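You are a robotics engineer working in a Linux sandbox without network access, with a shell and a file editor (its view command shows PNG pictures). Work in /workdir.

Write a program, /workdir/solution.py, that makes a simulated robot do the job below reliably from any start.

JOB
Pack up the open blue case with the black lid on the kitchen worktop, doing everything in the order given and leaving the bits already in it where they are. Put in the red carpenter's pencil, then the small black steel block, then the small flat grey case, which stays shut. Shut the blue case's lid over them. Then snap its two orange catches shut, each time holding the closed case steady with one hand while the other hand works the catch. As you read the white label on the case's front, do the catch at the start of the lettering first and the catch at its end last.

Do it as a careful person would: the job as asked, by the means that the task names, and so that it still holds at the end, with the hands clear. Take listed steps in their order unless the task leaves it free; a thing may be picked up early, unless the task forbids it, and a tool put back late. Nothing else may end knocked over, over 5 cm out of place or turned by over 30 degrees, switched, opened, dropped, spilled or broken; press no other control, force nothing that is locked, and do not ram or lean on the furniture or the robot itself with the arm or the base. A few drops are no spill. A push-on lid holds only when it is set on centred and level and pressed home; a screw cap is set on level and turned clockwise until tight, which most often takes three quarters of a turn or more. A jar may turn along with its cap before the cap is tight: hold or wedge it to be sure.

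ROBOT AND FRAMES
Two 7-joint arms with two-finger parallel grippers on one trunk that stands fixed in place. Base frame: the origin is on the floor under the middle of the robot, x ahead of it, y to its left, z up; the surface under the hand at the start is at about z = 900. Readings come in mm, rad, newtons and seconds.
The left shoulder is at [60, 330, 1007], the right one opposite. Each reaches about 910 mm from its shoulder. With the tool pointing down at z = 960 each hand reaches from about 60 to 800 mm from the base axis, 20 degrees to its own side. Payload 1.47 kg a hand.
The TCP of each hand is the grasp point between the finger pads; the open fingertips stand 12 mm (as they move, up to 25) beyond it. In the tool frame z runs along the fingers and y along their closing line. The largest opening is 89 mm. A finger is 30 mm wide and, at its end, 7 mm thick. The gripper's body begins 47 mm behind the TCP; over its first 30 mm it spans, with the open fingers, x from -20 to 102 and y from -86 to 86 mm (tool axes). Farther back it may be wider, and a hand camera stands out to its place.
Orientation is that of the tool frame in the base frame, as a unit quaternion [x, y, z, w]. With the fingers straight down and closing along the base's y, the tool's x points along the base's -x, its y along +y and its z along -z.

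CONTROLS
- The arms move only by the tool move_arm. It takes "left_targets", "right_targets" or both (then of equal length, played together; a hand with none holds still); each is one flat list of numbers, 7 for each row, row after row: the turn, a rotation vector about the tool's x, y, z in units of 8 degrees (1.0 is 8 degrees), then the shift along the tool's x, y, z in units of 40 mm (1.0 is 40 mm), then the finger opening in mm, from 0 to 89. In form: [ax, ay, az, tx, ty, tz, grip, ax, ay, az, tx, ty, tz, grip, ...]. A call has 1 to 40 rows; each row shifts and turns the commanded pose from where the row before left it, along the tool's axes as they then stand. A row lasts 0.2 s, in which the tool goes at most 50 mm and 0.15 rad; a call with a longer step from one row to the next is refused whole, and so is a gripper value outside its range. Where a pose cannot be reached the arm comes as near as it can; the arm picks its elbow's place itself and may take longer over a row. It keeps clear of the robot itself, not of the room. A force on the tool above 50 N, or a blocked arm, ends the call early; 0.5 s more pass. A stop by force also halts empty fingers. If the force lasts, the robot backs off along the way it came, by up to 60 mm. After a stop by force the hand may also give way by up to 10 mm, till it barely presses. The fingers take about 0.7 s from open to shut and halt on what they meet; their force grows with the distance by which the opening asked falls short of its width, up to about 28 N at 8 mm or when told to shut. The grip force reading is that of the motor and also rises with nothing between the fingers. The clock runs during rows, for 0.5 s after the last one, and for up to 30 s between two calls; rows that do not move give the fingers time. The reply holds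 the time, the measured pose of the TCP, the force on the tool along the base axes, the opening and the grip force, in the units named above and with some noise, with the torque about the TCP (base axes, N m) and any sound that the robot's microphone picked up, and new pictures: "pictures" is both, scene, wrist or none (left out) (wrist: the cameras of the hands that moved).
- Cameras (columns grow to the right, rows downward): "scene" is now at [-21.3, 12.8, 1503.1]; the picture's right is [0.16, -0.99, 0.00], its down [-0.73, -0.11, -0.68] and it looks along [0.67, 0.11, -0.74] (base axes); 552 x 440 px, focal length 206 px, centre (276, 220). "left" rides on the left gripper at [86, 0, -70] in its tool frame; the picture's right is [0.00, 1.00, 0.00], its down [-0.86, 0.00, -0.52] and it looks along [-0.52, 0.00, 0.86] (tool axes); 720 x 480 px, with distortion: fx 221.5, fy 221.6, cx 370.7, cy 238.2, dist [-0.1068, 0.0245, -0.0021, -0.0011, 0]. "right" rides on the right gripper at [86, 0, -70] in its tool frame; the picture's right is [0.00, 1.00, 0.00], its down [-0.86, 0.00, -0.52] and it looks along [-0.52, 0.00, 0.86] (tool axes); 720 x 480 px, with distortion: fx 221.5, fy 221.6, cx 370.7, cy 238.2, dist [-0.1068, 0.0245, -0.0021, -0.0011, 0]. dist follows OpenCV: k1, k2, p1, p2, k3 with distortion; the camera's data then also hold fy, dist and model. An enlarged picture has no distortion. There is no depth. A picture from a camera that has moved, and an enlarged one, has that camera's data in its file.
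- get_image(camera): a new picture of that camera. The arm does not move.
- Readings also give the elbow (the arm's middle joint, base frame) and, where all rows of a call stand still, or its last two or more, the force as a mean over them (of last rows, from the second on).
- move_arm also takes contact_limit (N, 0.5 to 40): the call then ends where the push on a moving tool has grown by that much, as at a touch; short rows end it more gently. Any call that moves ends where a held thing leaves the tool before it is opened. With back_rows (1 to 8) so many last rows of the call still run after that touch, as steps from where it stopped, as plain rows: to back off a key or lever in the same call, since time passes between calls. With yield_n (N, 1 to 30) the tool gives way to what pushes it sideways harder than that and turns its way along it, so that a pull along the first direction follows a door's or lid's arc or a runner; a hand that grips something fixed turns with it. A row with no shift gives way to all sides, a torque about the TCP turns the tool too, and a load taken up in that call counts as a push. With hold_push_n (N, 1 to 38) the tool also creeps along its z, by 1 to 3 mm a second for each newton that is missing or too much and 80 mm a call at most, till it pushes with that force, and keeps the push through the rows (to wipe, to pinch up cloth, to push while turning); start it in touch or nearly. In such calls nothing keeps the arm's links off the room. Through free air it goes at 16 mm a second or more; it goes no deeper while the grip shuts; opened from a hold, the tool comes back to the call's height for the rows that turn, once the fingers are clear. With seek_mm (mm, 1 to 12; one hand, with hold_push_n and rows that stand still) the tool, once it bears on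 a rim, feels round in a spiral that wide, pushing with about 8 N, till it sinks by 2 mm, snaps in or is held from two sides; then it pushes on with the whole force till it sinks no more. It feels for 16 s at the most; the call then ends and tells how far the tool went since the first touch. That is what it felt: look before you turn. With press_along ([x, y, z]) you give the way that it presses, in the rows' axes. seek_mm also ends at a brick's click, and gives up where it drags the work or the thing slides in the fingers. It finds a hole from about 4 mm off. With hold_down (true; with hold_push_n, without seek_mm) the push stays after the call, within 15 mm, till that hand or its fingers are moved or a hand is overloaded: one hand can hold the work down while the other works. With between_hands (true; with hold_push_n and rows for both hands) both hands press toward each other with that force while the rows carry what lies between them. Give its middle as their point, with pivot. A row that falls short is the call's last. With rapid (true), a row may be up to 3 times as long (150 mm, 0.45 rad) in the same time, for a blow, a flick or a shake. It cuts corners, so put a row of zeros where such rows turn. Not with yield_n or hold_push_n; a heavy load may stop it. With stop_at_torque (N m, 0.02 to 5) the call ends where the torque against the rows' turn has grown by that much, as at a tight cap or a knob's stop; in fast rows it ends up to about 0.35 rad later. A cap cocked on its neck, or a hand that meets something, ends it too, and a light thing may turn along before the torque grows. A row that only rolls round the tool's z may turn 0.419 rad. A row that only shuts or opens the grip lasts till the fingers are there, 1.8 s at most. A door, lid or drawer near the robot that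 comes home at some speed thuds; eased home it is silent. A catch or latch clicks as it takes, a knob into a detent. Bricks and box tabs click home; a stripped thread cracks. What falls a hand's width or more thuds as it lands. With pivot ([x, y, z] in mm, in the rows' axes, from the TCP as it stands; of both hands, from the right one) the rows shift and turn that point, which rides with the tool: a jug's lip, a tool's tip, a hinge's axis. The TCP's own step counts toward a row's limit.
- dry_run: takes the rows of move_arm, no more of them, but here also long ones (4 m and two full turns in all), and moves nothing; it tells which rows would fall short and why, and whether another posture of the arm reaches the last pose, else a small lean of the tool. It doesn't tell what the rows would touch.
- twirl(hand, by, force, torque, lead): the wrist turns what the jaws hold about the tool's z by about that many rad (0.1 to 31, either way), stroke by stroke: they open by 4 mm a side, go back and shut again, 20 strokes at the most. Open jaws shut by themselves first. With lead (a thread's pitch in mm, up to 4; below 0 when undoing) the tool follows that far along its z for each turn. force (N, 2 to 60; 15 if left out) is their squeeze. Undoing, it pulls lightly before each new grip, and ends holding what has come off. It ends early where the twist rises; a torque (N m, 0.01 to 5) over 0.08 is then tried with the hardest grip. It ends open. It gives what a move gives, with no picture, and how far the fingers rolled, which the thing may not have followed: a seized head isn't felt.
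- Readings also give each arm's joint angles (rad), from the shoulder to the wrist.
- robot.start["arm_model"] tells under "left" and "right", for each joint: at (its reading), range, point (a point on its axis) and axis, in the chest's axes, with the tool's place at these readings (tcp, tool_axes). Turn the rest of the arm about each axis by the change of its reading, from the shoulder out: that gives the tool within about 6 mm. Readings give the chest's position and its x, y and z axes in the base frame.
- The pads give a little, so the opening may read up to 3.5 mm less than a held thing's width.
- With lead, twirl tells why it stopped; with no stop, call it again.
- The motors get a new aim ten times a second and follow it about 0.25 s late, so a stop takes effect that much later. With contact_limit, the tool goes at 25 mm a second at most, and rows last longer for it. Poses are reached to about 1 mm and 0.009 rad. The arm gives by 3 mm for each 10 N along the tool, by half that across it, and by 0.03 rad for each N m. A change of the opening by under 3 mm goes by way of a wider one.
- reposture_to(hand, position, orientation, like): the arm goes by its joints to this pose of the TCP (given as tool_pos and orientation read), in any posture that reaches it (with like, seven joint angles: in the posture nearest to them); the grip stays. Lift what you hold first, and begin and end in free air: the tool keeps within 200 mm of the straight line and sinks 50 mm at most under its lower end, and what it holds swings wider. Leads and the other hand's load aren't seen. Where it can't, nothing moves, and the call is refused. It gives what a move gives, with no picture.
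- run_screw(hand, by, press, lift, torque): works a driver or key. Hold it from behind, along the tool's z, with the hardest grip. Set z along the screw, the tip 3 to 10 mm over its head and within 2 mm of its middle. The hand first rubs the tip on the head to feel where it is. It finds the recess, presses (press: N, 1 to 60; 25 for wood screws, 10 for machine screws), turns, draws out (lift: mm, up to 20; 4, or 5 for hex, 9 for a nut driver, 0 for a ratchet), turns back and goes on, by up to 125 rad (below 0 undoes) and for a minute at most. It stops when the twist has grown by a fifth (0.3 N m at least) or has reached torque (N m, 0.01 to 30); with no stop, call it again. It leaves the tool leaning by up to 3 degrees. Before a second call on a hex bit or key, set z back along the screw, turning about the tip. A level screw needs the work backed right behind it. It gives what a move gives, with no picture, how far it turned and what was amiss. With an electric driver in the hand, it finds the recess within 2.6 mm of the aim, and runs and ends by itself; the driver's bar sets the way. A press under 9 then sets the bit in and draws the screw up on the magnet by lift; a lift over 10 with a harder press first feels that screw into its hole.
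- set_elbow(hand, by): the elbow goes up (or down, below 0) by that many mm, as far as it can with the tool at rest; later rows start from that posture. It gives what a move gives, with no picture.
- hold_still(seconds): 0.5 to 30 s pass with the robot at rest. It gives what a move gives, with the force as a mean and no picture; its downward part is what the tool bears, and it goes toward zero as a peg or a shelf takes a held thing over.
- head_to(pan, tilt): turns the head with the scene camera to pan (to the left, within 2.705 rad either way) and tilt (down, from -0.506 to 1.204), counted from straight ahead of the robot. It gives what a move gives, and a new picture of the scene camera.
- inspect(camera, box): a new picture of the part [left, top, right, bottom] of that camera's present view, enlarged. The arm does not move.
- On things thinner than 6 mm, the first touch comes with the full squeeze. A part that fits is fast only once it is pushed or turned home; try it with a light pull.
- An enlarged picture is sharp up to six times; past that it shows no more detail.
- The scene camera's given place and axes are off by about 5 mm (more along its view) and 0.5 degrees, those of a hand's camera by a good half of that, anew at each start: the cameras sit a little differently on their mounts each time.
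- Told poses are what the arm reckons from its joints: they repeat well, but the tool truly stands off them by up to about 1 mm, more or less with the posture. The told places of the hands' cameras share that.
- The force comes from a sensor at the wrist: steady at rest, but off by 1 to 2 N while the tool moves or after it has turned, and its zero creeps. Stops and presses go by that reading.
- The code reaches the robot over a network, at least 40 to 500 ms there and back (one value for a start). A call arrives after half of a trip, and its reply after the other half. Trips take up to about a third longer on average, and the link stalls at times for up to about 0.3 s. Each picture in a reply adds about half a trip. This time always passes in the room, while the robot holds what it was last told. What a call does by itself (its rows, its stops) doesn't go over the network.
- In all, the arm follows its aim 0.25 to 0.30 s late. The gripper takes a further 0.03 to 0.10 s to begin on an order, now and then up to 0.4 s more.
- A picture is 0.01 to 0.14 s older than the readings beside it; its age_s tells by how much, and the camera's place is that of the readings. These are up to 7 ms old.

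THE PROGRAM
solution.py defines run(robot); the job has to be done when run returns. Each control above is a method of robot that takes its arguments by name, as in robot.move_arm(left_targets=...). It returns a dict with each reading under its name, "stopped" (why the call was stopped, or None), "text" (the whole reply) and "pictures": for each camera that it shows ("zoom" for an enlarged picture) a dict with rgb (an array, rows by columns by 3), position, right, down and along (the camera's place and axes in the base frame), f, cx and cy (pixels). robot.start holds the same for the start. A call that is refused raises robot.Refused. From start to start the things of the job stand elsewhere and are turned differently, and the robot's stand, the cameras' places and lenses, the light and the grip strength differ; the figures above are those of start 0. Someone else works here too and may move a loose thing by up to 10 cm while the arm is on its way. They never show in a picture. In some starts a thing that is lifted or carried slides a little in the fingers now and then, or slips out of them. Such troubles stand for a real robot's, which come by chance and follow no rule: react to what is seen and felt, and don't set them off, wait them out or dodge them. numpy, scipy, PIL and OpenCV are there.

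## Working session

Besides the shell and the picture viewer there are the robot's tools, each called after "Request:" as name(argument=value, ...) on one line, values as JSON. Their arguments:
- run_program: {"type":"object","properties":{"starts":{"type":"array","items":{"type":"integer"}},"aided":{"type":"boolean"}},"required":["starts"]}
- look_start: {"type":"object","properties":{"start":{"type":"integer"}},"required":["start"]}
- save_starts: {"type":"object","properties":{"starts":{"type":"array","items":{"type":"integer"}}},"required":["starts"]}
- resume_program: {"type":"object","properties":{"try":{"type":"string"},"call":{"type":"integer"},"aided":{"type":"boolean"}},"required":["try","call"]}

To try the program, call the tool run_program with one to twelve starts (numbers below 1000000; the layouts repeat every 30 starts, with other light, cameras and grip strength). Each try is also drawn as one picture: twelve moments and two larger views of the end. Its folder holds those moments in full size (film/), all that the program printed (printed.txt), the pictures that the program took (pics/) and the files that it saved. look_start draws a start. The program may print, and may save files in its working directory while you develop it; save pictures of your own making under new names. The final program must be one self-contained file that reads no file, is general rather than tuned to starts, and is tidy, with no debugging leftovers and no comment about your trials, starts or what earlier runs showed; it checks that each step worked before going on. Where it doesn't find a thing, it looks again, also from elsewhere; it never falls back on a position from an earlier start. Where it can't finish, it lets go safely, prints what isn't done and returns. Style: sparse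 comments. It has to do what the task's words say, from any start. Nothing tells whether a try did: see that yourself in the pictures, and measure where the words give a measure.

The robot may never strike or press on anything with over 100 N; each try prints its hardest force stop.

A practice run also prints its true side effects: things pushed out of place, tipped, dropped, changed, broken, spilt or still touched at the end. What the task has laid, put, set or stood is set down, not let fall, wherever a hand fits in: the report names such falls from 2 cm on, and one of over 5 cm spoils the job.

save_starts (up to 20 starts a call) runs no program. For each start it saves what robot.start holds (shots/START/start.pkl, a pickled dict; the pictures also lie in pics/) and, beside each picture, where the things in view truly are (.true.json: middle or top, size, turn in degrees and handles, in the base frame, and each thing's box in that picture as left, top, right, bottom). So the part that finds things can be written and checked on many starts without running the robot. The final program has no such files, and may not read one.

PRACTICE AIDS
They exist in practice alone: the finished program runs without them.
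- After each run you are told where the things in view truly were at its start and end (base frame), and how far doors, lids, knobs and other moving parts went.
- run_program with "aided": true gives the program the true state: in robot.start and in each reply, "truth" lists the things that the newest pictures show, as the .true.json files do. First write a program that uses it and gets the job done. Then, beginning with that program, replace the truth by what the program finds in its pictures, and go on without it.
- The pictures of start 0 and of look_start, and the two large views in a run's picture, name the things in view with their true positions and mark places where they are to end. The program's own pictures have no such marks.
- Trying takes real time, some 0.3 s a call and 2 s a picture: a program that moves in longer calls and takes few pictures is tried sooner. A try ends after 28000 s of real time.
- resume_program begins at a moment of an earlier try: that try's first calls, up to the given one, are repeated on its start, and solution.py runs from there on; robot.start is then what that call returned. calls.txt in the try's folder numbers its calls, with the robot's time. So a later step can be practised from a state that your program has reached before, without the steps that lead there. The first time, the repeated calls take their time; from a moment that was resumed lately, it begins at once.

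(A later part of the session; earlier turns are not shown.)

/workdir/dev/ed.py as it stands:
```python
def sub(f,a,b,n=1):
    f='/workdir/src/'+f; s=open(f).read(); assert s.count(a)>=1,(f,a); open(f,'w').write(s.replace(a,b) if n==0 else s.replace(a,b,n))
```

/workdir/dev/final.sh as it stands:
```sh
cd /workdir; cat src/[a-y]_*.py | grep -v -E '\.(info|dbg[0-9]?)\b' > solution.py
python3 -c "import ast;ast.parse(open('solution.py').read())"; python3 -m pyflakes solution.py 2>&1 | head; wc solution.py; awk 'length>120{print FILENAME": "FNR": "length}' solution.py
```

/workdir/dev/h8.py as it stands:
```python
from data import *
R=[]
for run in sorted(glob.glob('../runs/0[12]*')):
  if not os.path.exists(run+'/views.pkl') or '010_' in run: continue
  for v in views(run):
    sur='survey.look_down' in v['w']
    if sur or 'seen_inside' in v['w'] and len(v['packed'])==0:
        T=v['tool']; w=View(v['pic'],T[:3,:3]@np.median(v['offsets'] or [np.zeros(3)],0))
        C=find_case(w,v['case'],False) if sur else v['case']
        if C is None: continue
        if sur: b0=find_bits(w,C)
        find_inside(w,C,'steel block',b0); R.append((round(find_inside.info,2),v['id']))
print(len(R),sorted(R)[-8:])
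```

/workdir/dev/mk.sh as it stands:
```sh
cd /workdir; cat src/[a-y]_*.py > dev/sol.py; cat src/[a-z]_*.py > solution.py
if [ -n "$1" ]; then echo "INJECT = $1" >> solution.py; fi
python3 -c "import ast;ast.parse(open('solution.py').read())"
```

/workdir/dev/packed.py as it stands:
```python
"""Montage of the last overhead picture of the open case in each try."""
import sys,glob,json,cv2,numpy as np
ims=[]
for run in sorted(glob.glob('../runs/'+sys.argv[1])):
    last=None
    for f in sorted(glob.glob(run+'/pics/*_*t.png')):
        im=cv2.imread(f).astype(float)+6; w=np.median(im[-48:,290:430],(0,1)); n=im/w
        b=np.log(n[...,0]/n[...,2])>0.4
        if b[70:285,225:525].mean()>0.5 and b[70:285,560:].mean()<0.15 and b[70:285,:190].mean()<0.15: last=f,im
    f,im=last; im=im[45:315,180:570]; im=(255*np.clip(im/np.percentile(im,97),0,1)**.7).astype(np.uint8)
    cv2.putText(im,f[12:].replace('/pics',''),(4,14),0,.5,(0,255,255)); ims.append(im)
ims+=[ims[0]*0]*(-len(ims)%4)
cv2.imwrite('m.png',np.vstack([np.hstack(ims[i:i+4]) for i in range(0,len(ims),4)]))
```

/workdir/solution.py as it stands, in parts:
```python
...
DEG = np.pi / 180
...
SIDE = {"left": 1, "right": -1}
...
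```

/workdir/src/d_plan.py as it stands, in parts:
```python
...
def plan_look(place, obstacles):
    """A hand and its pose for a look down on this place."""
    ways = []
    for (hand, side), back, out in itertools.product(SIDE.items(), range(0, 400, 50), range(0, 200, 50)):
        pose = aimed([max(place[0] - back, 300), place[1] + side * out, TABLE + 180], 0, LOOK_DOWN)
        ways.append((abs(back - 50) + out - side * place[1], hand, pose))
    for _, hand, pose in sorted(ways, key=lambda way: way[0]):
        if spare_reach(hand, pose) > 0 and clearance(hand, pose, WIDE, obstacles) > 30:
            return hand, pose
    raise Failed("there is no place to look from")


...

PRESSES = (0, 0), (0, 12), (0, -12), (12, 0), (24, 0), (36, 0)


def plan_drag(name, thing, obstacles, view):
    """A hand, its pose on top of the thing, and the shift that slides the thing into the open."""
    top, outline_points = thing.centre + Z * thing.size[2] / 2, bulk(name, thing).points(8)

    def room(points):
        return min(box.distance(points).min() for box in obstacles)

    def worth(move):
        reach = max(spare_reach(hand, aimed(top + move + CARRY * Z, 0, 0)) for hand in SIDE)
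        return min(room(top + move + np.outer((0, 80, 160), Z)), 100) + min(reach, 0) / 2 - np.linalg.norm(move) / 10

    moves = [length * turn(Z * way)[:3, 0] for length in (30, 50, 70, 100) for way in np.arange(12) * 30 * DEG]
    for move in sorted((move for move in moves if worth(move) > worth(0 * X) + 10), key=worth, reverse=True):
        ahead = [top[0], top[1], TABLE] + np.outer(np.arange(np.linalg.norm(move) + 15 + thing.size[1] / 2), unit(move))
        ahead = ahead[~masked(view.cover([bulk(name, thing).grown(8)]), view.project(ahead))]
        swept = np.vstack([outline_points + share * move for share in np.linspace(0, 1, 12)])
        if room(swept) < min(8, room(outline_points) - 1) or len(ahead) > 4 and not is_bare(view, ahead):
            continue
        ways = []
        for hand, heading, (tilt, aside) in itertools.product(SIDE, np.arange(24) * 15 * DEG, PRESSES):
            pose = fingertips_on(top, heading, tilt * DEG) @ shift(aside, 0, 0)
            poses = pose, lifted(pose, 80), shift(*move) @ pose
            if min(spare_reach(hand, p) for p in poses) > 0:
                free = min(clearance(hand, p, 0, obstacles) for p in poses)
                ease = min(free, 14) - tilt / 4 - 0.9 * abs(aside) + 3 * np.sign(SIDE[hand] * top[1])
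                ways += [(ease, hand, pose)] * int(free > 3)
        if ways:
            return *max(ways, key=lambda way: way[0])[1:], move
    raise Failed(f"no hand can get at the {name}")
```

Request:
run_program(starts=[318,319,320], aided=true)

```text
start 318: the program ran to its end; ended at 282 s after 130 calls; force stops 0; side effects: none; picture: runs/025_start318/film.png
truly, at the start (base frame, mm): carpenter pencil middle [615.0, 308.0, 904.0], turned -166.0 degrees; boring bit case top [540.0, -74.0, 905.0], turned -90.0 degrees; steel spacer middle [398.0, -388.0, 909.0], turned 42.0 degrees; driver bit case middle [567.0, -330.0, 911.0], turned -97.0 degrees; boring bit case lid middle [662.0, -74.0, 1085.0], turned to 95.0 degrees (shut 0.0, open 105.0); boring bit case middle [540.0, -74.0, 935.0], turned -90.0 degrees; left case catch middle [408.0, 22.0, 966.0], turned to 45.0 degrees (shut 0.0, open 80.0); right case catch middle [408.0, -170.0, 966.0], turned to 45.0 degrees (shut 0.0, open 80.0); screw clamp middle [599.0, 338.0, 1471.0], turned -90.0 degrees; work glove middle [643.0, -198.0, 1463.0]; clamp pad middle [628.0, 338.0, 1455.0], slid to 0.1 (shut -12.0, open 8.0); boring bit middle [485.0, -15.0, 916.0], turned -86.0 degrees
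truly, at the end (base frame, mm): boring bit case lid middle [540.0, -74.0, 977.0], turned to -0.0 degrees (shut 0.0, open 105.0); boring bit case middle [541.0, -74.0, 935.0], turned -90.0 degrees; left case catch middle [427.0, 22.0, 973.0], turned to -0.0 degrees (shut 0.0, open 80.0); right case catch middle [427.0, -170.0, 973.0], turned to 0.1 degrees (shut 0.0, open 80.0); screw clamp middle [599.0, 338.0, 1471.0], turned -90.0 degrees; clamp pad middle [628.0, 338.0, 1455.0], slid to 0.1 (shut -12.0, open 8.0)
truly, parts that move: boring bit case lid turns from 0 (shut) to 105 (open) degrees: 95 at the start, -0 to 95.1 on the way, -0 at the end; left case catch turns from 0 (shut) to 80 (open) degrees: 45 at the start, -0 to 45.2 on the way, -0 at the end; right case catch turns from 0 (shut) to 80 (open) degrees: 45 at the start, 0.1 to 45.3 on the way, 0.1 at the end; clamp pad slides from -12 (shut) to 8 (open) mm: 0.1 at the start, 0.1 to 0.1 on the way, 0.1 at the end; driver bit case catch turns from 0 (shut) to 80 (open) degrees: -0 at the start, -0 to -0 on the way, -0 at the end; driver bit case lid turns from 0 (shut) to 105 (open) degrees: -0 at the start, -0 to -0 on the way, -0 at the end
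129 The case is packed and latched.

start 319: the program ran to its end; ended at 285 s after 136 calls; force stops 0; side effects: none; picture: runs/025_start319/film.png
truly, at the start (base frame, mm): carpenter pencil middle [631.0, 340.0, 904.0], turned 30.0 degrees; boring bit case top [620.0, 50.0, 905.0], turned -90.0 degrees; steel spacer middle [608.0, -369.0, 909.0], turned -54.0 degrees; driver bit case middle [623.0, -198.0, 911.0], turned 107.0 degrees; boring bit case lid middle [742.0, 50.0, 1085.0], turned to 95.0 degrees (shut 0.0, open 105.0); boring bit case middle [620.0, 50.0, 935.0], turned -90.0 degrees; left case catch middle [488.0, 146.0, 966.0], turned to 45.0 degrees (shut 0.0, open 80.0); right case catch middle [488.0, -46.0, 966.0], turned to 45.0 degrees (shut 0.0, open 80.0); screw clamp middle [649.0, 338.0, 1471.0], turned -90.0 degrees; work glove middle [693.0, -199.0, 1463.0]
truly, at the end (base frame, mm): boring bit case lid middle [620.0, 50.0, 977.0], turned to -0.0 degrees (shut 0.0, open 105.0); boring bit case middle [621.0, 50.0, 935.0], turned -90.0 degrees; left case catch middle [507.0, 146.0, 973.0], turned to -0.0 degrees (shut 0.0, open 80.0); right case catch middle [507.0, -46.0, 973.0], turned to 0.0 degrees (shut 0.0, open 80.0); screw clamp middle [649.0, 338.0, 1471.0], turned -90.0 degrees; clamp pad middle [679.0, 338.0, 1455.0], slid to 0.1 (shut -12.0, open 8.0); clamp arm middle [641.0, 338.0, 1499.0], slid to 0.0 (shut -31.0, open 55.0)
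truly, parts that move: boring bit case lid turns from 0 (shut) to 105 (open) degrees: 95 at the start, -0 to 95.1 on the way, -0 at the end; left case catch turns from 0 (shut) to 80 (open) degrees: 45 at the start, 0 to 45.2 on the way, -0 at the end; right case catch turns from 0 (shut) to 80 (open) degrees: 45 at the start, 0 to 45.2 on the way, 0 at the end; driver bit case lid turns from 0 (shut) to 105 (open) degrees: -0 at the start, -0 to -0 on the way, -0 at the end; driver bit case catch turns from 0 (shut) to 80 (open) degrees: -0 at the start, -0 to -0 on the way, -0 at the end; dishwasher start button slides from 0 (shut) to 4 (open) mm: -0 at the start, -0 to -0 on the way, -0 at the end; clamp pad slides from -12 (shut) to 8 (open) mm: 0.1 at the start, 0.1 to 0.1 on the way, 0.1 at the end; clamp arm slides from -31 (shut) to 55 (open) mm: 0 at the start, 0 to 0 on the way, 0 at the end
135 The case is packed and latched.

start 320: the program ran to its end; ended at 284 s after 119 calls; force stops 0; side effects: none; picture: runs/025_start320/film.png
truly, at the start (base frame, mm): carpenter pencil middle [610.0, 344.0, 904.0], turned 105.0 degrees; boring bit case top [465.0, 50.0, 905.0], turned -90.0 degrees; steel spacer middle [382.0, -279.0, 909.0], turned -98.0 degrees; driver bit case middle [487.0, -220.0, 911.0], turned -64.0 degrees; boring bit case lid middle [587.0, 50.0, 1085.0], turned to 95.0 degrees (shut 0.0, open 105.0); boring bit case middle [465.0, 50.0, 935.0], turned -90.0 degrees; left case catch middle [333.0, 146.0, 966.0], turned to 45.0 degrees (shut 0.0, open 80.0); right case catch middle [333.0, -46.0, 966.0], turned to 45.0 degrees (shut 0.0, open 80.0); screw clamp middle [599.0, 338.0, 1471.0], turned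 -90.0 degrees; boring bit middle [409.0, -11.0, 916.0], turned -92.0 degrees; boring bit middle [410.0, 109.0, 916.0], turned -86.0 degrees; boring bit middle [465.0, -10.0, 916.0], turned -92.0 degrees; boring bit middle [465.0, 109.0, 916.0], turned -88.0 degrees; driver bit case catch middle [453.0, -236.0, 928.0], turned to -0.0 degrees (shut 0.0, open 80.0); driver bit case lid middle [487.0, -220.0, 929.0], turned to -0.0 degrees (shut 0.0, open 105.0)
truly, at the end (base frame, mm): boring bit case lid middle [465.0, 50.0, 977.0], turned to -0.0 degrees (shut 0.0, open 105.0); boring bit case middle [466.0, 50.0, 935.0], turned -90.0 degrees; left case catch middle [352.0, 146.0, 973.0], turned to -0.0 degrees (shut 0.0, open 80.0); right case catch middle [352.0, -46.0, 973.0], turned to 0.0 degrees (shut 0.0, open 80.0); screw clamp middle [599.0, 338.0, 1471.0], turned -90.0 degrees
truly, parts that move: boring bit case lid turns from 0 (shut) to 105 (open) degrees: 95 at the start, -0 to 95.1 on the way, -0 at the end; left case catch turns from 0 (shut) to 80 (open) degrees: 45 at the start, 0 to 45.2 on the way, -0 at the end; right case catch turns from 0 (shut) to 80 (open) degrees: 45 at the start, 0 to 45.3 on the way, 0 at the end; driver bit case catch turns from 0 (shut) to 80 (open) degrees: -0 at the start, -0 to -0 on the way, -0 at the end; driver bit case lid turns from 0 (shut) to 105 (open) degrees: -0 at the start, -0 to -0 on the way, -0 at the end; dishwasher start button slides from 0 (shut) to 4 (open) mm: -0 at the start, -0 to -0 on the way, -0 at the end
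118 The case is packed and latched.
```

```bash
cd /workdir; sh dev/final.sh >/dev/null; for r in runs/025_*; do grep -E ' (plan steel|inside steel)' $r/log.txt | tail -n 2 | cut -c1-160; done; cd dev; export OMP_NUM_THREADS=1; sed -i "s/or '010_' in run/or '010_' in run or '024_' in run/" h8.py; timeout 560 python3 h8.py
```

```text
32 plan steel block [ 397.1 -387.9  909. ] 43 right (0, -11, 0, 22, 2) 78.9 6.6 9.4
49 inside steel block 1.31 [ 19.9 108.5  14. ]
33 plan steel block [ 607.4 -369.6  909. ] 124 right (0, -11, 0, 22, 2) 36.0 2.9 11.5
49 inside steel block 0.92 [-72.5  -4.   14. ]
31 plan steel block [ 380.9 -278.3  909. ] 82 right (0, 11, 0, 22, 2) 34.9 3.8 9.9
46 inside steel block 1.02 [-70.  -6.  14.]
172 [(0, '025_start318/011_left'), (0, '025_start318/038_left'), (0, '025_start319/011_left'), (0, '025_start319/013_left'), (0, '025_start319/038_left'), (0, '025_start320/011_left'), (0, '025_start320/037_left'), (0.23, '011_start16/010_left')]
```

```bash
cd /workdir/dev; PYTHONPATH=. python3 - <<'E'
from ed import sub
sub('d_plan.py','''PRESSES = (0, 0), (0, 12), (0, -12), (12, 0), (24, 0), (36, 0)


def plan_drag(''','''def plan_drag(''')
sub('d_plan.py','''        ways = []
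        for hand, heading, (tilt, aside) in itertools.product(SIDE, np.arange(24) * 15 * DEG, PRESSES):
''','''        ways, stances = [], [(0, 0), (0, 12), (0, -12), (12, 0), (24, 0), (36, 0)]
        for hand, heading, (tilt, aside) in itertools.product(SIDE, np.arange(24) * 15 * DEG, stances):
''')
E
cd ..; sh dev/mk.sh; sh dev/final.sh; diff dev/good_020.py solution.py; cd dev; OMP_NUM_THREADS=1 python3 sim.py 16; md5sum ../solution.py
```

```text
python3.13: No module named pyflakes
 1275  7244 58086 solution.py
24a25,28
> class Lost(Failed):
>     """A thing is nowhere to be seen, so that trying again is no use."""
> 
> 
428,429c432,436
<     red -= np.percentile(red, 35, axis=1, keepdims=True)
<     others = (maximum_filter(red, 9) > 0.55) | (maximum_filter(bright - backdrop(bright), 5) > 0.6)
---
>     floor_red, floor_drab = np.percentile([red, drab], 35, axis=2, keepdims=True)
>     pencil = red > floor_red + 0.55
>     by_pencil = maximum_filter(pencil, 9)
>     bright -= backdrop(bright)
>     others = by_pencil | (maximum_filter(bright, 5) > 0.6)
431c438
<         mask, least_width = red > 0.55, 7
---
>         mask, least_width = pencil, 7
433c440
<         mask, least_width = (drab - np.percentile(drab, 35, axis=1, keepdims=True) > 0.13) & ~others, 35
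---
>         mask, least_width = (drab > floor_drab + 0.13) & ~others, 35
437c444,445
<         mask, least_width = (drab - backdrop(drab) > 0.125) & ~others, 15
---
>         floor_drab = backdrop(np.where(by_pencil, floor_drab, drab))
>         mask, least_width = ((drab > floor_drab + 0.13) | (bright < -0.35)) & ~others, 15
498,499c506,507
<     size, image = SIZES["steel block"][0], view.dark - 1.5 * view.blue
<     top = Box(lifted(grey.pose, 28), grey.size * [0.75, 0.6, 0])
---
>     image, fits = view.dark - 1.5 * view.blue, []
>     top = Box(lifted(grey.pose, 19), grey.size * [0.75, 0.6, 0])
505,508c513
<         return top.distance(box.centre) < 14 and shade(box.grown(-4)) > shade(top) + 0.2
< 
<     def shape(x):
<         return [Box(flat(*x, top.centre[2]), size)]
---
>         return top.grown([0, 0, 50]).distance(box.centre) < 14 and shade(box.grown(-4)) > shade(top) + 0.2
510,512c515,522
<     guesses = [(x, y, yaw) for x, y, _ in top.points(14) for yaw in np.arange(4) * 45 * DEG]
<     fits = [Fit(view, image, shape, guess, 10, view.hidden, 0.12) for guess in guesses if stands_out(*shape(guess))]
<     fits.sort(key=lambda fit: -fit.match)
---
>     for size, (x, y, z), quarter in itertools.product(SIZES["steel block"], top.points(14), range(4)):
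>         def shape(values):
>             return [Box(flat(*values, z + size[2] / 2), size)]
> 
>         guess = x, y, quarter * np.pi / 4
>         if stands_out(*shape(guess)):
>             fits.append(Fit(view, image, shape, guess, 10, view.hidden, 0.12))
>     fits.sort(key=lambda fit: -fit.match - fit.contrast)
680c690
<             "steel block": ((0, 1, 2, 3), (0,), (0, 8, 16, 24, 32, 40, -8), (22, 12), (2,)),
---
>             "steel block": ((0, 1, 2, 3), (0, 11, -11), (0, 8, 16, 24, 32, 40, -8), (22, 12), (2,)),
682c692,693
<     return sorted((3 * (way[0] % 2) + abs(way[1]) / 5 + abs(way[2]) / 4 + 5 * (way[3] < 15), way)
---
>     length = SIZES[name][0][0]
>     return sorted((3 * (way[0] % 2) + 30 * abs(way[1]) / length + abs(way[2]) / 4 + 5 * (way[3] < 15), way)
789,791c800,802
<         ways = []
<         for hand, heading, tilt in itertools.product(SIDE, np.arange(24) * 15 * DEG, (0, 12, 24, 36)):
<             pose = fingertips_on(top, heading, tilt * DEG)
---
>         ways, stances = [], [(0, 0), (0, 12), (0, -12), (12, 0), (24, 0), (36, 0)]
>         for hand, heading, (tilt, aside) in itertools.product(SIDE, np.arange(24) * 15 * DEG, stances):
>             pose = fingertips_on(top, heading, tilt * DEG) @ shift(aside, 0, 0)
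795c806,807
<                 ways += [(min(free, 14) - tilt / 4 + 3 * np.sign(SIDE[hand] * top[1]), hand, pose)] * int(free > 3)
---
>                 ease = min(free, 14) - tilt / 4 - 0.9 * abs(aside) + 3 * np.sign(SIDE[hand] * top[1])
>                 ways += [(ease, hand, pose)] * int(free > 3)
858c870
< TRIES = 7
---
> TRIES, SEARCHES = 12, 4
961c973
<                 found = sightings(view, name, hidden, last, min(4 + self.vain_searches[name], 8))
---
>                 found = sightings(view, name, hidden, last, 4 + self.vain_searches[name])
1025,1029c1037,1038
<         if name in self.loose or self.seen_inside(name, "right"):
<             return
<         for place in lookouts(self.vain_searches[name]):
<             self.look_at(place)
<             if name in self.loose:
---
>         while self.vain_searches[name] < SEARCHES:
>             if name in self.loose or self.seen_inside(name, "left" if self.vain_searches[name] % 2 else "right"):
1031,1032c1040,1045
<         self.vain_searches[name] += 1
<         raise Failed(f"the {name} was not found")
---
>             for place in lookouts(self.vain_searches[name]):
>                 self.look_at(place)
>                 if name in self.loose:
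>                     return
>             self.vain_searches[name] += 1
>         raise Lost(f"the {name} was not found")
1076c1089
<         return -8 <= self.rig.gap(hand) - grasp.width <= 3
---
>         return any(max(side - 8, 4) <= self.rig.gap(hand) <= side + 3 for side in grasp.held.size)
1100c1113
<         release = release_gap(name, grasp.width)
---
>         release = release_gap(name, max(grasp.width, self.rig.gap(hand) - 1))
1246a1260,1261
>                 if isinstance(trouble, Lost):
>                     break
16 DRAG pencil left [ 0. 70.  0.]; pen l (0, 0, 0, 20, 1) 36.3 4.4 0.0; ste r (1, 0, 0, 22, 2) 10.4 5.1 3.0; gre r (0, 0, 16, 19, 12) 16.7 2.3 4.0;  clr 5 clear_hands.park.travel reach -5 survey.park.travel hands 58 snap.go_by_case 9s
8f8ebb1460968d2f1ca158161475afd2  ../solution.py
```

Request:
run_program(starts=[400,401,402,403,404,405,406,407,408,409])

```text
start 400: the program ran to its end; ended at 315 s after 122 calls; force stops 0; side effects: none; picture: runs/026_start400/film.png
truly, at the start (base frame, mm): carpenter pencil middle [707.0, 164.0, 904.0], turned 152.0 degrees; boring bit case top [640.0, -135.0, 905.0], turned -90.0 degrees; steel spacer middle [450.0, -485.0, 909.0], turned 105.0 degrees; driver bit case middle [629.0, -416.0, 911.0], turned -106.0 degrees; boring bit case lid middle [762.0, -135.0, 1085.0], turned to 95.0 degrees (shut 0.0, open 105.0); boring bit case middle [640.0, -135.0, 935.0], turned -90.0 degrees; left case catch middle [508.0, -39.0, 966.0], turned to 45.0 degrees (shut 0.0, open 80.0); right case catch middle [508.0, -231.0, 966.0], turned to 45.0 degrees (shut 0.0, open 80.0)
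truly, at the end (base frame, mm): boring bit case lid middle [640.0, -135.0, 977.0], turned to -0.0 degrees (shut 0.0, open 105.0); boring bit case middle [641.0, -135.0, 935.0], turned -90.0 degrees; left case catch middle [527.0, -39.0, 973.0], turned to -0.0 degrees (shut 0.0, open 80.0); right case catch middle [527.0, -231.0, 973.0], turned to 0.0 degrees (shut 0.0, open 80.0); screw clamp middle [699.0, 288.0, 1471.0], turned -90.0 degrees
truly, parts that move: boring bit case lid turns from 0 (shut) to 105 (open) degrees: 95 at the start, -0 to 95.1 on the way, -0 at the end; left case catch turns from 0 (shut) to 80 (open) degrees: 45 at the start, 0 to 45.2 on the way, -0 at the end; right case catch turns from 0 (shut) to 80 (open) degrees: 45 at the start, 0 to 45.3 on the way, 0 at the end; driver bit case catch turns from 0 (shut) to 80 (open) degrees: -0 at the start, -0 to -0 on the way, -0 at the end; driver bit case lid turns from 0 (shut) to 105 (open) degrees: -0 at the start, -0 to -0 on the way, -0 at the end
The case is packed and latched.

start 401: the program ran to its end; ended at 350 s after 162 calls; force stops 0; side effects: none; picture: runs/026_start401/film.png
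truly, at the start (base frame, mm): carpenter pencil middle [481.0, 286.0, 904.0], turned -41.0 degrees; boring bit case top [590.0, -57.0, 905.0], turned -90.0 degrees; steel spacer middle [692.0, -296.0, 909.0], turned 122.0 degrees; driver bit case middle [619.0, -279.0, 911.0], turned -86.0 degrees; boring bit case lid middle [712.0, -57.0, 1085.0], turned to 95.0 degrees (shut 0.0, open 105.0); boring bit case middle [590.0, -57.0, 935.0], turned -90.0 degrees; left case catch middle [458.0, 39.0, 966.0], turned to 45.0 degrees (shut 0.0, open 80.0); right case catch middle [458.0, -153.0, 966.0], turned to 45.0 degrees (shut 0.0, open 80.0); screw clamp middle [649.0, 288.0, 1471.0], turned -90.0 degrees; clamp arm middle [641.0, 288.0, 1499.0], slid to 0.0 (shut -31.0, open 55.0); clamp pad middle [678.0, 288.0, 1455.0], slid to 0.1 (shut -12.0, open 8.0)
truly, at the end (base frame, mm): boring bit case lid middle [590.0, -57.0, 977.0], turned to -0.0 degrees (shut 0.0, open 105.0); boring bit case middle [591.0, -57.0, 935.0], turned -90.0 degrees; left case catch middle [477.0, 39.0, 973.0], turned to -0.0 degrees (shut 0.0, open 80.0); right case catch middle [477.0, -153.0, 973.0], turned to 0.1 degrees (shut 0.0, open 80.0); screw clamp middle [649.0, 288.0, 1471.0], turned -90.0 degrees; screw clamp middle [649.0, 642.0, 1476.0], turned -90.0 degrees; clamp pad middle [678.0, 288.0, 1455.0], slid to 0.1 (shut -12.0, open 8.0); clamp arm middle [641.0, 288.0, 1499.0], slid to 0.0 (shut -31.0, open 55.0)
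truly, parts that move: boring bit case lid turns from 0 (shut) to 105 (open) degrees: 95 at the start, -0 to 95.1 on the way, -0 at the end; left case catch turns from 0 (shut) to 80 (open) degrees: 45 at the start, 0 to 45.2 on the way, -0 at the end; right case catch turns from 0 (shut) to 80 (open) degrees: 45 at the start, 0.1 to 45.3 on the way, 0.1 at the end; clamp arm slides from -31 (shut) to 55 (open) mm: 0 at the start, 0 to 0 on the way, 0 at the end; clamp pad slides from -12 (shut) to 8 (open) mm: 0.1 at the start, 0.1 to 0.1 on the way, 0.1 at the end; driver bit case catch turns from 0 (shut) to 80 (open) degrees: -0 at the start, -0 to -0 on the way, -0 at the end; driver bit case lid turns from 0 (shut) to 105 (open) degrees: -0 at the start, -0 to -0 on the way, -0 at the end
the fingers missed the steel block
The case is packed and latched.

start 402: the program ran to its end; ended at 260 s after 124 calls; force stops 0; side effects: none; picture: runs/026_start402/film.png
truly, at the start (base frame, mm): carpenter pencil middle [536.0, 337.0, 904.0], turned 148.0 degrees; boring bit case top [498.0, 50.0, 905.0], turned -90.0 degrees; steel spacer middle [472.0, -287.0, 909.0], turned -121.0 degrees; driver bit case middle [481.0, -179.0, 911.0], turned 61.0 degrees; boring bit case lid middle [620.0, 50.0, 1085.0], turned to 95.0 degrees (shut 0.0, open 105.0); boring bit case middle [498.0, 50.0, 935.0], turned -90.0 degrees; left case catch middle [366.0, 146.0, 966.0], turned to 45.0 degrees (shut 0.0, open 80.0); right case catch middle [366.0, -46.0, 966.0], turned to 45.0 degrees (shut 0.0, open 80.0); boring bit middle [442.0, -11.0, 916.0], turned -92.0 degrees; driver bit case lid middle [481.0, -179.0, 929.0], turned to -0.0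 degrees (shut 0.0, open 105.0); boring bit middle [443.0, 109.0, 916.0], turned -86.0 degrees; boring bit middle [498.0, -10.0, 916.0], turned -92.0 degrees
truly, at the end (base frame, mm): boring bit case lid middle [498.0, 50.0, 977.0], turned to -0.0 degrees (shut 0.0, open 105.0); boring bit case middle [499.0, 50.0, 935.0], turned -90.0 degrees; left case catch middle [385.0, 146.0, 973.0], turned to -0.0 degrees (shut 0.0, open 80.0); right case catch middle [385.0, -46.0, 973.0], turned to 0.1 degrees (shut 0.0, open 80.0); screw clamp middle [699.0, 338.0, 1471.0], turned -90.0 degrees
truly, parts that move: boring bit case lid turns from 0 (shut) to 105 (open) degrees: 95 at the start, -0 to 95.1 on the way, -0 at the end; left case catch turns from 0 (shut) to 80 (open) degrees: 45 at the start, 0 to 45.2 on the way, -0 at the end; right case catch turns from 0 (shut) to 80 (open) degrees: 45 at the start, 0.1 to 45.2 on the way, 0.1 at the end; driver bit case lid turns from 0 (shut) to 105 (open) degrees: -0 at the start, -0 to -0 on the way, -0 at the end; driver bit case catch turns from 0 (shut) to 80 (open) degrees: -0 at the start, -0 to -0 on the way, -0 at the end; dishwasher start button slides from 0 (shut) to 4 (open) mm: -0 at the start, -0 to -0 on the way, -0 at the end
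The case is packed and latched.

start 403: the program ran to its end; ended at 280 s after 122 calls; force stops 0; side effects: none; picture: runs/026_start403/film.png
truly, at the start (base frame, mm): carpenter pencil middle [597.0, 342.0, 904.0], turned -2.0 degrees; boring bit case top [454.0, 50.0, 905.0], turned -90.0 degrees; steel spacer middle [563.0, -256.0, 909.0], turned 54.0 degrees; driver bit case middle [423.0, -296.0, 911.0], turned 73.0 degrees; boring bit case lid middle [576.0, 50.0, 1085.0], turned to 95.0 degrees (shut 0.0, open 105.0); boring bit case middle [454.0, 50.0, 935.0], turned -90.0 degrees; left case catch middle [322.0, 146.0, 966.0], turned to 45.0 degrees (shut 0.0, open 80.0); right case catch middle [322.0, -46.0, 966.0], turned to 45.0 degrees (shut 0.0, open 80.0); screw clamp middle [599.0, 338.0, 1471.0], turned -90.0 degrees; boring bit middle [398.0, -11.0, 916.0], turned -92.0 degrees; boring bit middle [399.0, 109.0, 916.0], turned -86.0 degrees; boring bit middle [454.0, -10.0, 916.0], turned -92.0 degrees; boring bit middle [454.0, 109.0, 916.0], turned -88.0 degrees
truly, at the end (base frame, mm): boring bit case lid middle [454.0, 50.0, 977.0], turned to -0.0 degrees (shut 0.0, open 105.0); boring bit case middle [455.0, 50.0, 935.0], turned -90.0 degrees; left case catch middle [341.0, 146.0, 973.0], turned to -0.0 degrees (shut 0.0, open 80.0); right case catch middle [341.0, -46.0, 973.0], turned to 0.0 degrees (shut 0.0, open 80.0); screw clamp middle [599.0, 338.0, 1471.0], turned -90.0 degrees; screw clamp middle [599.0, 692.0, 1476.0], turned -90.0 degrees
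truly, parts that move: boring bit case lid turns from 0 (shut) to 105 (open) degrees: 95 at the start, -0 to 95.1 on the way, -0 at the end; left case catch turns from 0 (shut) to 80 (open) degrees: 45 at the start, 0 to 45.2 on the way, -0 at the end; right case catch turns from 0 (shut) to 80 (open) degrees: 45 at the start, 0 to 45.3 on the way, 0 at the end; driver bit case lid turns from 0 (shut) to 105 (open) degrees: -0 at the start, -0 to -0 on the way, -0 at the end; driver bit case catch turns from 0 (shut) to 80 (open) degrees: -0 at the start, -0 to -0 on the way, -0 at the end
The case is packed and latched.

start 404: the program ran to its end; ended at 245 s after 121 calls; force stops 0; side effects: none; picture: runs/026_start404/film.png
truly, at the start (base frame, mm): carpenter pencil middle [662.0, 259.0, 904.0], turned -176.0 degrees; boring bit case top [540.0, 12.0, 905.0], turned -90.0 degrees; steel spacer middle [470.0, -204.0, 909.0], turned -32.0 degrees; driver bit case middle [563.0, -325.0, 911.0], turned -80.0 degrees; boring bit case lid middle [662.0, 12.0, 1085.0], turned to 95.0 degrees (shut 0.0, open 105.0); boring bit case middle [540.0, 12.0, 935.0], turned -90.0 degrees; left case catch middle [408.0, 108.0, 966.0], turned to 45.0 degrees (shut 0.0, open 80.0); right case catch middle [408.0, -84.0, 966.0], turned to 45.0 degrees (shut 0.0, open 80.0); screw clamp middle [599.0, 338.0, 1471.0], turned -90.0 degrees; work glove middle [643.0, -199.0, 1463.0]; clamp arm middle [591.0, 338.0, 1499.0], slid to 0.0 (shut -31.0, open 55.0); clamp pad middle [629.0, 338.0, 1455.0], slid to 0.1 (shut -12.0, open 8.0); boring bit middle [485.0, 71.0, 916.0], turned -86.0 degrees
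truly, at the end (base frame, mm): boring bit case lid middle [540.0, 12.0, 977.0], turned to -0.0 degrees (shut 0.0, open 105.0); boring bit case middle [541.0, 12.0, 935.0], turned -90.0 degrees; left case catch middle [427.0, 108.0, 973.0], turned to -0.0 degrees (shut 0.0, open 80.0); right case catch middle [427.0, -84.0, 973.0], turned to 0.1 degrees (shut 0.0, open 80.0); screw clamp middle [599.0, 338.0, 1471.0], turned -90.0 degrees; clamp pad middle [629.0, 338.0, 1455.0], slid to 0.1 (shut -12.0, open 8.0); clamp arm middle [591.0, 338.0, 1499.0], slid to 0.0 (shut -31.0, open 55.0)
truly, parts that move: boring bit case lid turns from 0 (shut) to 105 (open) degrees: 95 at the start, -0 to 95.1 on the way, -0 at the end; left case catch turns from 0 (shut) to 80 (open) degrees: 45 at the start, 0 to 45.2 on the way, -0 at the end; right case catch turns from 0 (shut) to 80 (open) degrees: 45 at the start, 0.1 to 45.2 on the way, 0.1 at the end; clamp arm slides from -31 (shut) to 55 (open) mm: 0 at the start, 0 to 0 on the way, 0 at the end; clamp pad slides from -12 (shut) to 8 (open) mm: 0.1 at the start, 0.1 to 0.1 on the way, 0.1 at the end; driver bit case catch turns from 0 (shut) to 80 (open) degrees: -0 at the start, -0 to -0 on the way, -0 at the end; driver bit case lid turns from 0 (shut) to 105 (open) degrees: -0 at the start, -0 to -0 on the way, -0 at the end; dishwasher start button slides from 0 (shut) to 4 (open) mm: -0 at the start, -0 to -0 on the way, -0 at the end
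The case is packed and latched.

start 405: the program ran to its end; ended at 281 s after 131 calls; force stops 0; side effects: none; picture: runs/026_start405/film.png
truly, at the start (base frame, mm): carpenter pencil middle [565.0, 170.0, 904.0], turned -106.0 degrees; boring bit case top [407.0, 0.0, 905.0], turned -90.0 degrees; steel spacer middle [495.0, -222.0, 909.0], turned 38.0 degrees; driver bit case middle [385.0, -292.0, 911.0], turned 67.0 degrees; boring bit case lid middle [529.0, 0.0, 1085.0], turned to 95.0 degrees (shut 0.0, open 105.0); boring bit case middle [407.0, 0.0, 935.0], turned -90.0 degrees; left case catch middle [275.0, 96.0, 966.0], turned to 45.0 degrees (shut 0.0, open 80.0); right case catch middle [275.0, -96.0, 966.0], turned to 45.0 degrees (shut 0.0, open 80.0); screw clamp middle [599.0, 288.0, 1471.0], turned -90.0 degrees; clamp arm middle [591.0, 288.0, 1499.0], slid to 0.0 (shut -31.0, open 55.0); work glove middle [643.0, -249.0, 1463.0]; clamp pad middle [628.0, 288.0, 1455.0], slid to 0.1 (shut -12.0, open 8.0); boring bit middle [352.0, 59.0, 916.0], turned -86.0 degrees; boring bit middle [351.0, -61.0, 916.0], turned -92.0 degrees; boring bit middle [407.0, 59.0, 916.0], turned -88.0 degrees; boring bit middle [407.0, -60.0, 916.0], turned -92.0 degrees
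truly, at the end (base frame, mm): boring bit case lid middle [407.0, 0.0, 977.0], turned to -0.0 degrees (shut 0.0, open 105.0); boring bit case middle [408.0, 0.0, 935.0], turned -90.0 degrees; left case catch middle [294.0, 96.0, 973.0], turned to -0.0 degrees (shut 0.0, open 80.0); right case catch middle [294.0, -96.0, 973.0], turned to 0.1 degrees (shut 0.0, open 80.0); screw clamp middle [599.0, 288.0, 1471.0], turned -90.0 degrees; clamp pad middle [628.0, 288.0, 1455.0], slid to 0.1 (shut -12.0, open 8.0); clamp arm middle [591.0, 288.0, 1499.0], slid to 0.0 (shut -31.0, open 55.0); work glove middle [643.0, -249.0, 1463.0]
truly, parts that move: boring bit case lid turns from 0 (shut) to 105 (open) degrees: 95 at the start, -0 to 95.1 on the way, -0 at the end; left case catch turns from 0 (shut) to 80 (open) degrees: 45 at the start, 0 to 45.2 on the way, -0 at the end; right case catch turns from 0 (shut) to 80 (open) degrees: 45 at the start, 0.1 to 45.3 on the way, 0.1 at the end; clamp arm slides from -31 (shut) to 55 (open) mm: 0 at the start, 0 to 0 on the way, 0 at the end; clamp pad slides from -12 (shut) to 8 (open) mm: 0.1 at the start, 0.1 to 0.1 on the way, 0.1 at the end; driver bit case lid turns from 0 (shut) to 105 (open) degrees: -0 at the start, -0 to -0 on the way, -0 at the end; driver bit case catch turns from 0 (shut) to 80 (open) degrees: -0 at the start, -0 to -0 on the way, -0 at the end
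The case is packed and latched.

start 406: the program ran to its end; ended at 302 s after 143 calls; force stops 0; side effects: none; picture: runs/026_start406/film.png
truly, at the start (base frame, mm): carpenter pencil middle [654.0, 289.0, 904.0], turned 7.0 degrees; boring bit case top [656.0, 100.0, 905.0], turned -90.0 degrees; steel spacer middle [503.0, -83.0, 909.0], turned -28.0 degrees; driver bit case middle [652.0, -231.0, 911.0], turned 111.0 degrees; boring bit case lid middle [778.0, 100.0, 1085.0], turned to 95.0 degrees (shut 0.0, open 105.0); boring bit case middle [656.0, 100.0, 935.0], turned -90.0 degrees; left case catch middle [524.0, 196.0, 966.0], turned to 45.0 degrees (shut 0.0, open 80.0); right case catch middle [524.0, 4.0, 966.0], turned to 45.0 degrees (shut 0.0, open 80.0); work glove middle [643.0, -148.0, 1463.0]
truly, at the end (base frame, mm): boring bit case lid middle [656.0, 100.0, 977.0], turned to -0.0 degrees (shut 0.0, open 105.0); boring bit case middle [657.0, 100.0, 935.0], turned -90.0 degrees; left case catch middle [543.0, 196.0, 973.0], turned to -0.0 degrees (shut 0.0, open 80.0); right case catch middle [543.0, 4.0, 973.0], turned to 0.1 degrees (shut 0.0, open 80.0); screw clamp middle [599.0, 388.0, 1471.0], turned -90.0 degrees; clamp arm middle [591.0, 388.0, 1499.0], slid to 0.0 (shut -31.0, open 55.0)
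truly, parts that move: boring bit case lid turns from 0 (shut) to 105 (open) degrees: 95 at the start, -0 to 95.1 on the way, -0 at the end; left case catch turns from 0 (shut) to 80 (open) degrees: 45 at the start, 0 to 45.2 on the way, -0 at the end; right case catch turns from 0 (shut) to 80 (open) degrees: 45 at the start, 0.1 to 45.3 on the way, 0.1 at the end; driver bit case lid turns from 0 (shut) to 105 (open) degrees: -0 at the start, -0 to -0 on the way, -0 at the end; driver bit case catch turns from 0 (shut) to 80 (open) degrees: -0 at the start, -0 to -0 on the way, -0 at the end; dishwasher start button slides from 0 (shut) to 4 (open) mm: -0 at the start, -0 to -0 on the way, -0 at the end; clamp arm slides from -31 (shut) to 55 (open) mm: 0 at the start, 0 to 0 on the way, 0 at the end
The case is packed and latched.

start 407: the program ran to its end; ended at 282 s after 137 calls; force stops 0; side effects: none; picture: runs/026_start407/film.png
truly, at the start (base frame, mm): carpenter pencil middle [640.0, 231.0, 904.0], turned -41.0 degrees; boring bit case top [509.0, 0.0, 905.0], turned -90.0 degrees; steel spacer middle [379.0, -449.0, 909.0], turned -156.0 degrees; driver bit case middle [472.0, -300.0, 911.0], turned 95.0 degrees; boring bit case lid middle [631.0, 0.0, 1085.0], turned to 95.0 degrees (shut 0.0, open 105.0); boring bit case middle [509.0, 0.0, 935.0], turned -90.0 degrees; left case catch middle [377.0, 96.0, 966.0], turned to 45.0 degrees (shut 0.0, open 80.0); right case catch middle [377.0, -96.0, 966.0], turned to 45.0 degrees (shut 0.0, open 80.0); boring bit middle [454.0, 59.0, 916.0], turned -86.0 degrees
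truly, at the end (base frame, mm): boring bit case lid middle [509.0, 0.0, 977.0], turned to -0.0 degrees (shut 0.0, open 105.0); boring bit case middle [510.0, 0.0, 935.0], turned -90.0 degrees; left case catch middle [396.0, 96.0, 973.0], turned to 0.0 degrees (shut 0.0, open 80.0); right case catch middle [396.0, -96.0, 973.0], turned to 0.1 degrees (shut 0.0, open 80.0); screw clamp middle [649.0, 288.0, 1471.0], turned -90.0 degrees; clamp pad middle [678.0, 288.0, 1455.0], slid to 0.1 (shut -12.0, open 8.0); clamp arm middle [641.0, 288.0, 1499.0], slid to 0.0 (shut -31.0, open 55.0)
truly, parts that move: boring bit case lid turns from 0 (shut) to 105 (open) degrees: 95 at the start, -0 to 95.1 on the way, -0 at the end; left case catch turns from 0 (shut) to 80 (open) degrees: 45 at the start, 0 to 45.1 on the way, 0 at the end; right case catch turns from 0 (shut) to 80 (open) degrees: 45 at the start, 0.1 to 45.2 on the way, 0.1 at the end; driver bit case lid turns from 0 (shut) to 105 (open) degrees: -0 at the start, -0 to -0 on the way, -0 at the end; driver bit case catch turns from 0 (shut) to 80 (open) degrees: -0 at the start, -0 to -0 on the way, -0 at the end; clamp pad slides from -12 (shut) to 8 (open) mm: 0.1 at the start, 0.1 to 0.1 on the way, 0.1 at the end; clamp arm slides from -31 (shut) to 55 (open) mm: 0 at the start, 0 to 0 on the way, 0 at the end
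the right hand was stopped: stopped in row 8 (right hand): the held thing left the tool; the commanded pose is now the measured one
The case is packed and latched.

start 408: the program ran to its end; ended at 262 s after 120 calls; force stops 0; side effects: none; picture: runs/026_start408/film.png
truly, at the start (base frame, mm): carpenter pencil middle [615.0, 307.0, 904.0], turned -166.0 degrees; boring bit case top [540.0, -74.0, 905.0], turned -90.0 degrees; steel spacer middle [398.0, -388.0, 909.0], turned 42.0 degrees; driver bit case middle [567.0, -330.0, 911.0], turned -97.0 degrees; boring bit case lid middle [662.0, -74.0, 1085.0], turned to 95.0 degrees (shut 0.0, open 105.0); boring bit case middle [540.0, -74.0, 935.0], turned -90.0 degrees; left case catch middle [408.0, 22.0, 966.0], turned to 45.0 degrees (shut 0.0, open 80.0); right case catch middle [408.0, -170.0, 966.0], turned to 45.0 degrees (shut 0.0, open 80.0); screw clamp middle [599.0, 338.0, 1471.0], turned -90.0 degrees; work glove middle [643.0, -199.0, 1463.0]; clamp arm middle [591.0, 338.0, 1499.0], slid to 0.0 (shut -31.0, open 55.0)
truly, at the end (base frame, mm): boring bit case lid middle [540.0, -74.0, 977.0], turned to -0.0 degrees (shut 0.0, open 105.0); boring bit case middle [541.0, -74.0, 935.0], turned -90.0 degrees; left case catch middle [427.0, 22.0, 973.0], turned to -0.0 degrees (shut 0.0, open 80.0); right case catch middle [427.0, -170.0, 973.0], turned to 0.0 degrees (shut 0.0, open 80.0); screw clamp middle [599.0, 338.0, 1471.0], turned -90.0 degrees; clamp arm middle [591.0, 338.0, 1499.0], slid to 0.0 (shut -31.0, open 55.0); screw clamp middle [599.0, 692.0, 1476.0], turned -90.0 degrees
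truly, parts that move: boring bit case lid turns from 0 (shut) to 105 (open) degrees: 95 at the start, -0 to 95.1 on the way, -0 at the end; left case catch turns from 0 (shut) to 80 (open) degrees: 45 at the start, 0 to 45.2 on the way, -0 at the end; right case catch turns from 0 (shut) to 80 (open) degrees: 45 at the start, 0 to 45.2 on the way, 0 at the end; clamp arm slides from -31 (shut) to 55 (open) mm: 0 at the start, 0 to 0 on the way, 0 at the end; driver bit case catch turns from 0 (shut) to 80 (open) degrees: -0 at the start, -0 to -0 on the way, -0 at the end; driver bit case lid turns from 0 (shut) to 105 (open) degrees: -0 at the start, -0 to -0 on the way, -0 at the end
The case is packed and latched.

start 409: the program ran to its end; ended at 279 s after 123 calls; force stops 0; side effects: none; picture: runs/026_start409/film.png
truly, at the start (base frame, mm): carpenter pencil middle [631.0, 340.0, 904.0], turned 30.0 degrees; boring bit case top [620.0, 50.0, 905.0], turned -90.0 degrees; steel spacer middle [608.0, -369.0, 909.0], turned -54.0 degrees; driver bit case middle [623.0, -198.0, 911.0], turned 107.0 degrees; boring bit case lid middle [742.0, 50.0, 1085.0], turned to 95.0 degrees (shut 0.0, open 105.0); boring bit case middle [620.0, 50.0, 935.0], turned -90.0 degrees; left case catch middle [488.0, 146.0, 966.0], turned to 45.0 degrees (shut 0.0, open 80.0); right case catch middle [488.0, -46.0, 966.0], turned to 45.0 degrees (shut 0.0, open 80.0); work glove middle [693.0, -199.0, 1463.0]
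truly, at the end (base frame, mm): boring bit case lid middle [620.0, 50.0, 977.0], turned to -0.0 degrees (shut 0.0, open 105.0); boring bit case middle [621.0, 50.0, 935.0], turned -90.0 degrees; left case catch middle [507.0, 146.0, 973.0], turned to -0.0 degrees (shut 0.0, open 80.0); right case catch middle [507.0, -46.0, 973.0], turned to 0.0 degrees (shut 0.0, open 80.0); screw clamp middle [649.0, 338.0, 1471.0], turned -90.0 degrees; clamp arm middle [641.0, 338.0, 1499.0], slid to 0.0 (shut -31.0, open 55.0)
truly, parts that move: boring bit case lid turns from 0 (shut) to 105 (open) degrees: 95 at the start, -0 to 95.1 on the way, -0 at the end; left case catch turns from 0 (shut) to 80 (open) degrees: 45 at the start, 0 to 45.2 on the way, -0 at the end; right case catch turns from 0 (shut) to 80 (open) degrees: 45 at the start, 0 to 45.3 on the way, 0 at the end; driver bit case lid turns from 0 (shut) to 105 (open) degrees: -0 at the start, -0 to -0 on the way, -0 at the end; driver bit case catch turns from 0 (shut) to 80 (open) degrees: -0 at the start, -0 to -0 on the way, -0 at the end; dishwasher start button slides from 0 (shut) to 4 (open) mm: -0 at the start, -0 to -0 on the way, -0 at the end; clamp arm slides from -31 (shut) to 55 (open) mm: 0 at the start, 0 to 0 on the way, 0 at the end
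The case is packed and latched.
```

```bash
cd /workdir; cp solution.py dev/good_026.py; cd dev; python3 packed.py '026_*'; ls ../runs/026_start401/pics/*.png | xargs -n1 basename | tr '\n' ' '; echo; ls ../runs/026_start407/pics/*.png | xargs -n1 basename | tr '\n' ' '; echo; sed -n 26,95p ../runs/026_start401/calls.txt | awk '{printf "%s:%s:%s ", $1,$2,substr($4,1,3)}'; cat mont.py
```

```text
000_left.png 000_right.png 000_scene.png 001_left.png 002_right.png 005_left.png 008_right.png 012_left.png 014_left.png 018_left.png 029_left.png 039_left.png 043_right.png 049_left.png 053_right.png 057_right.png 070_right.png 074_right.png 083_right.png 085_right.png 095_right.png 097_right.png 100_left.png 104_right.png 107_left.png 111_right.png 113_right.png 121_right.png 123_right.png 133_right.png 134_right.png 137_right.png 154_right.png 156_right.png 162_left.png 171_left.png 177_left.png 183_right.png 192_right.png 
000_left.png 000_right.png 000_scene.png 001_left.png 002_right.png 005_left.png 008_right.png 012_left.png 018_left.png 029_left.png 039_left.png 044_right.png 059_right.png 063_right.png 072_right.png 083_right.png 086_right.png 094_right.png 102_right.png 103_right.png 107_right.png 124_right.png 127_right.png 132_left.png 143_left.png 149_left.png 154_right.png 164_right.png 
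26:65.4:mov 27:67.1:mov 28:71.3:mov 29:73.0:mov 30:73.1:get 31:78.5:mov 32:81.7:mov 33:81.8:get 34:84.5:mov 35:88.7:mov 36:90.8:mov 37:90.9:get 38:96.7:mov 39:99.4:mov 40:99.6:get 41:104.0:mov 42:109.4:mov 43:109.5:get 44:112.2:mov 45:115.5:mov 46:117.1:mov 47:118.6:mov 48:120.1:mov 49:122.0:mov 50:127.5:mov 51:129.2:mov 52:129.3:get 53:132.9:mov 54:138.1:mov 55:138.3:get 56:141.2:mov 57:144.6:mov 58:145.9:mov 59:147.4:mov 60:149.5:mov 61:155.2:mov 62:155.3:get 63:156.5:mov 64:156.7:get 65:161.3:mov 66:163.3:mov 67:164.6:mov 68:166.1:mov 69:168.0:mov 70:172.2:mov 71:173.9:mov 72:174.0:get 73:176.1:mov 74:176.3:get 75:179.7:mov 76:181.7:mov 77:181.8:get 78:184.6:mov 79:186.6:mov 80:186.7:get 81:189.3:mov 82:191.4:mov 83:191.6:get 84:194.6:mov 85:196.9:mov 86:197.1:get 87:202.4:mov 88:202.5:get 89:204.6:mov 90:207.9:mov 91:209.4:mov 92:210.8:mov 93:212.9:mov 94:217.1:mov 95:217.3:get import sys
from PIL import Image, ImageDraw
import numpy as np
def mont(files,out,cols=3,w=None,gain=1.0):
    ims=[Image.open(f).convert('RGB') if isinstance(f,str) else Image.fromarray(f) for f in files]
    if w: ims=[i.resize((w,int(i.height*w/i.width)),Image.LANCZOS) for i in ims]
    W=max(i.width for i in ims);H=max(i.height for i in ims)
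    M=Image.new('RGB',(W*min(cols,len(ims)),H*((len(ims)+cols-1)//cols)))
    for k,i in enumerate(ims):
        if gain!=1: i=Image.fromarray((255*(np.asarray(i)/255.)**(1/gain)).astype('uint8'))
        if isinstance(files[k],str): ImageDraw.Draw(i).text((3,3),'/'.join(files[k].split('/')[-3:]),fill=(255,255,0))
        M.paste(i,(W*(k%cols),H*(k//cols)))
    M.save(out)
if __name__=='__main__':
    mont(sys.argv[5:],sys.argv[1],int(sys.argv[2]),int(sys.argv[3]) or None,float(sys.argv[4]))
```

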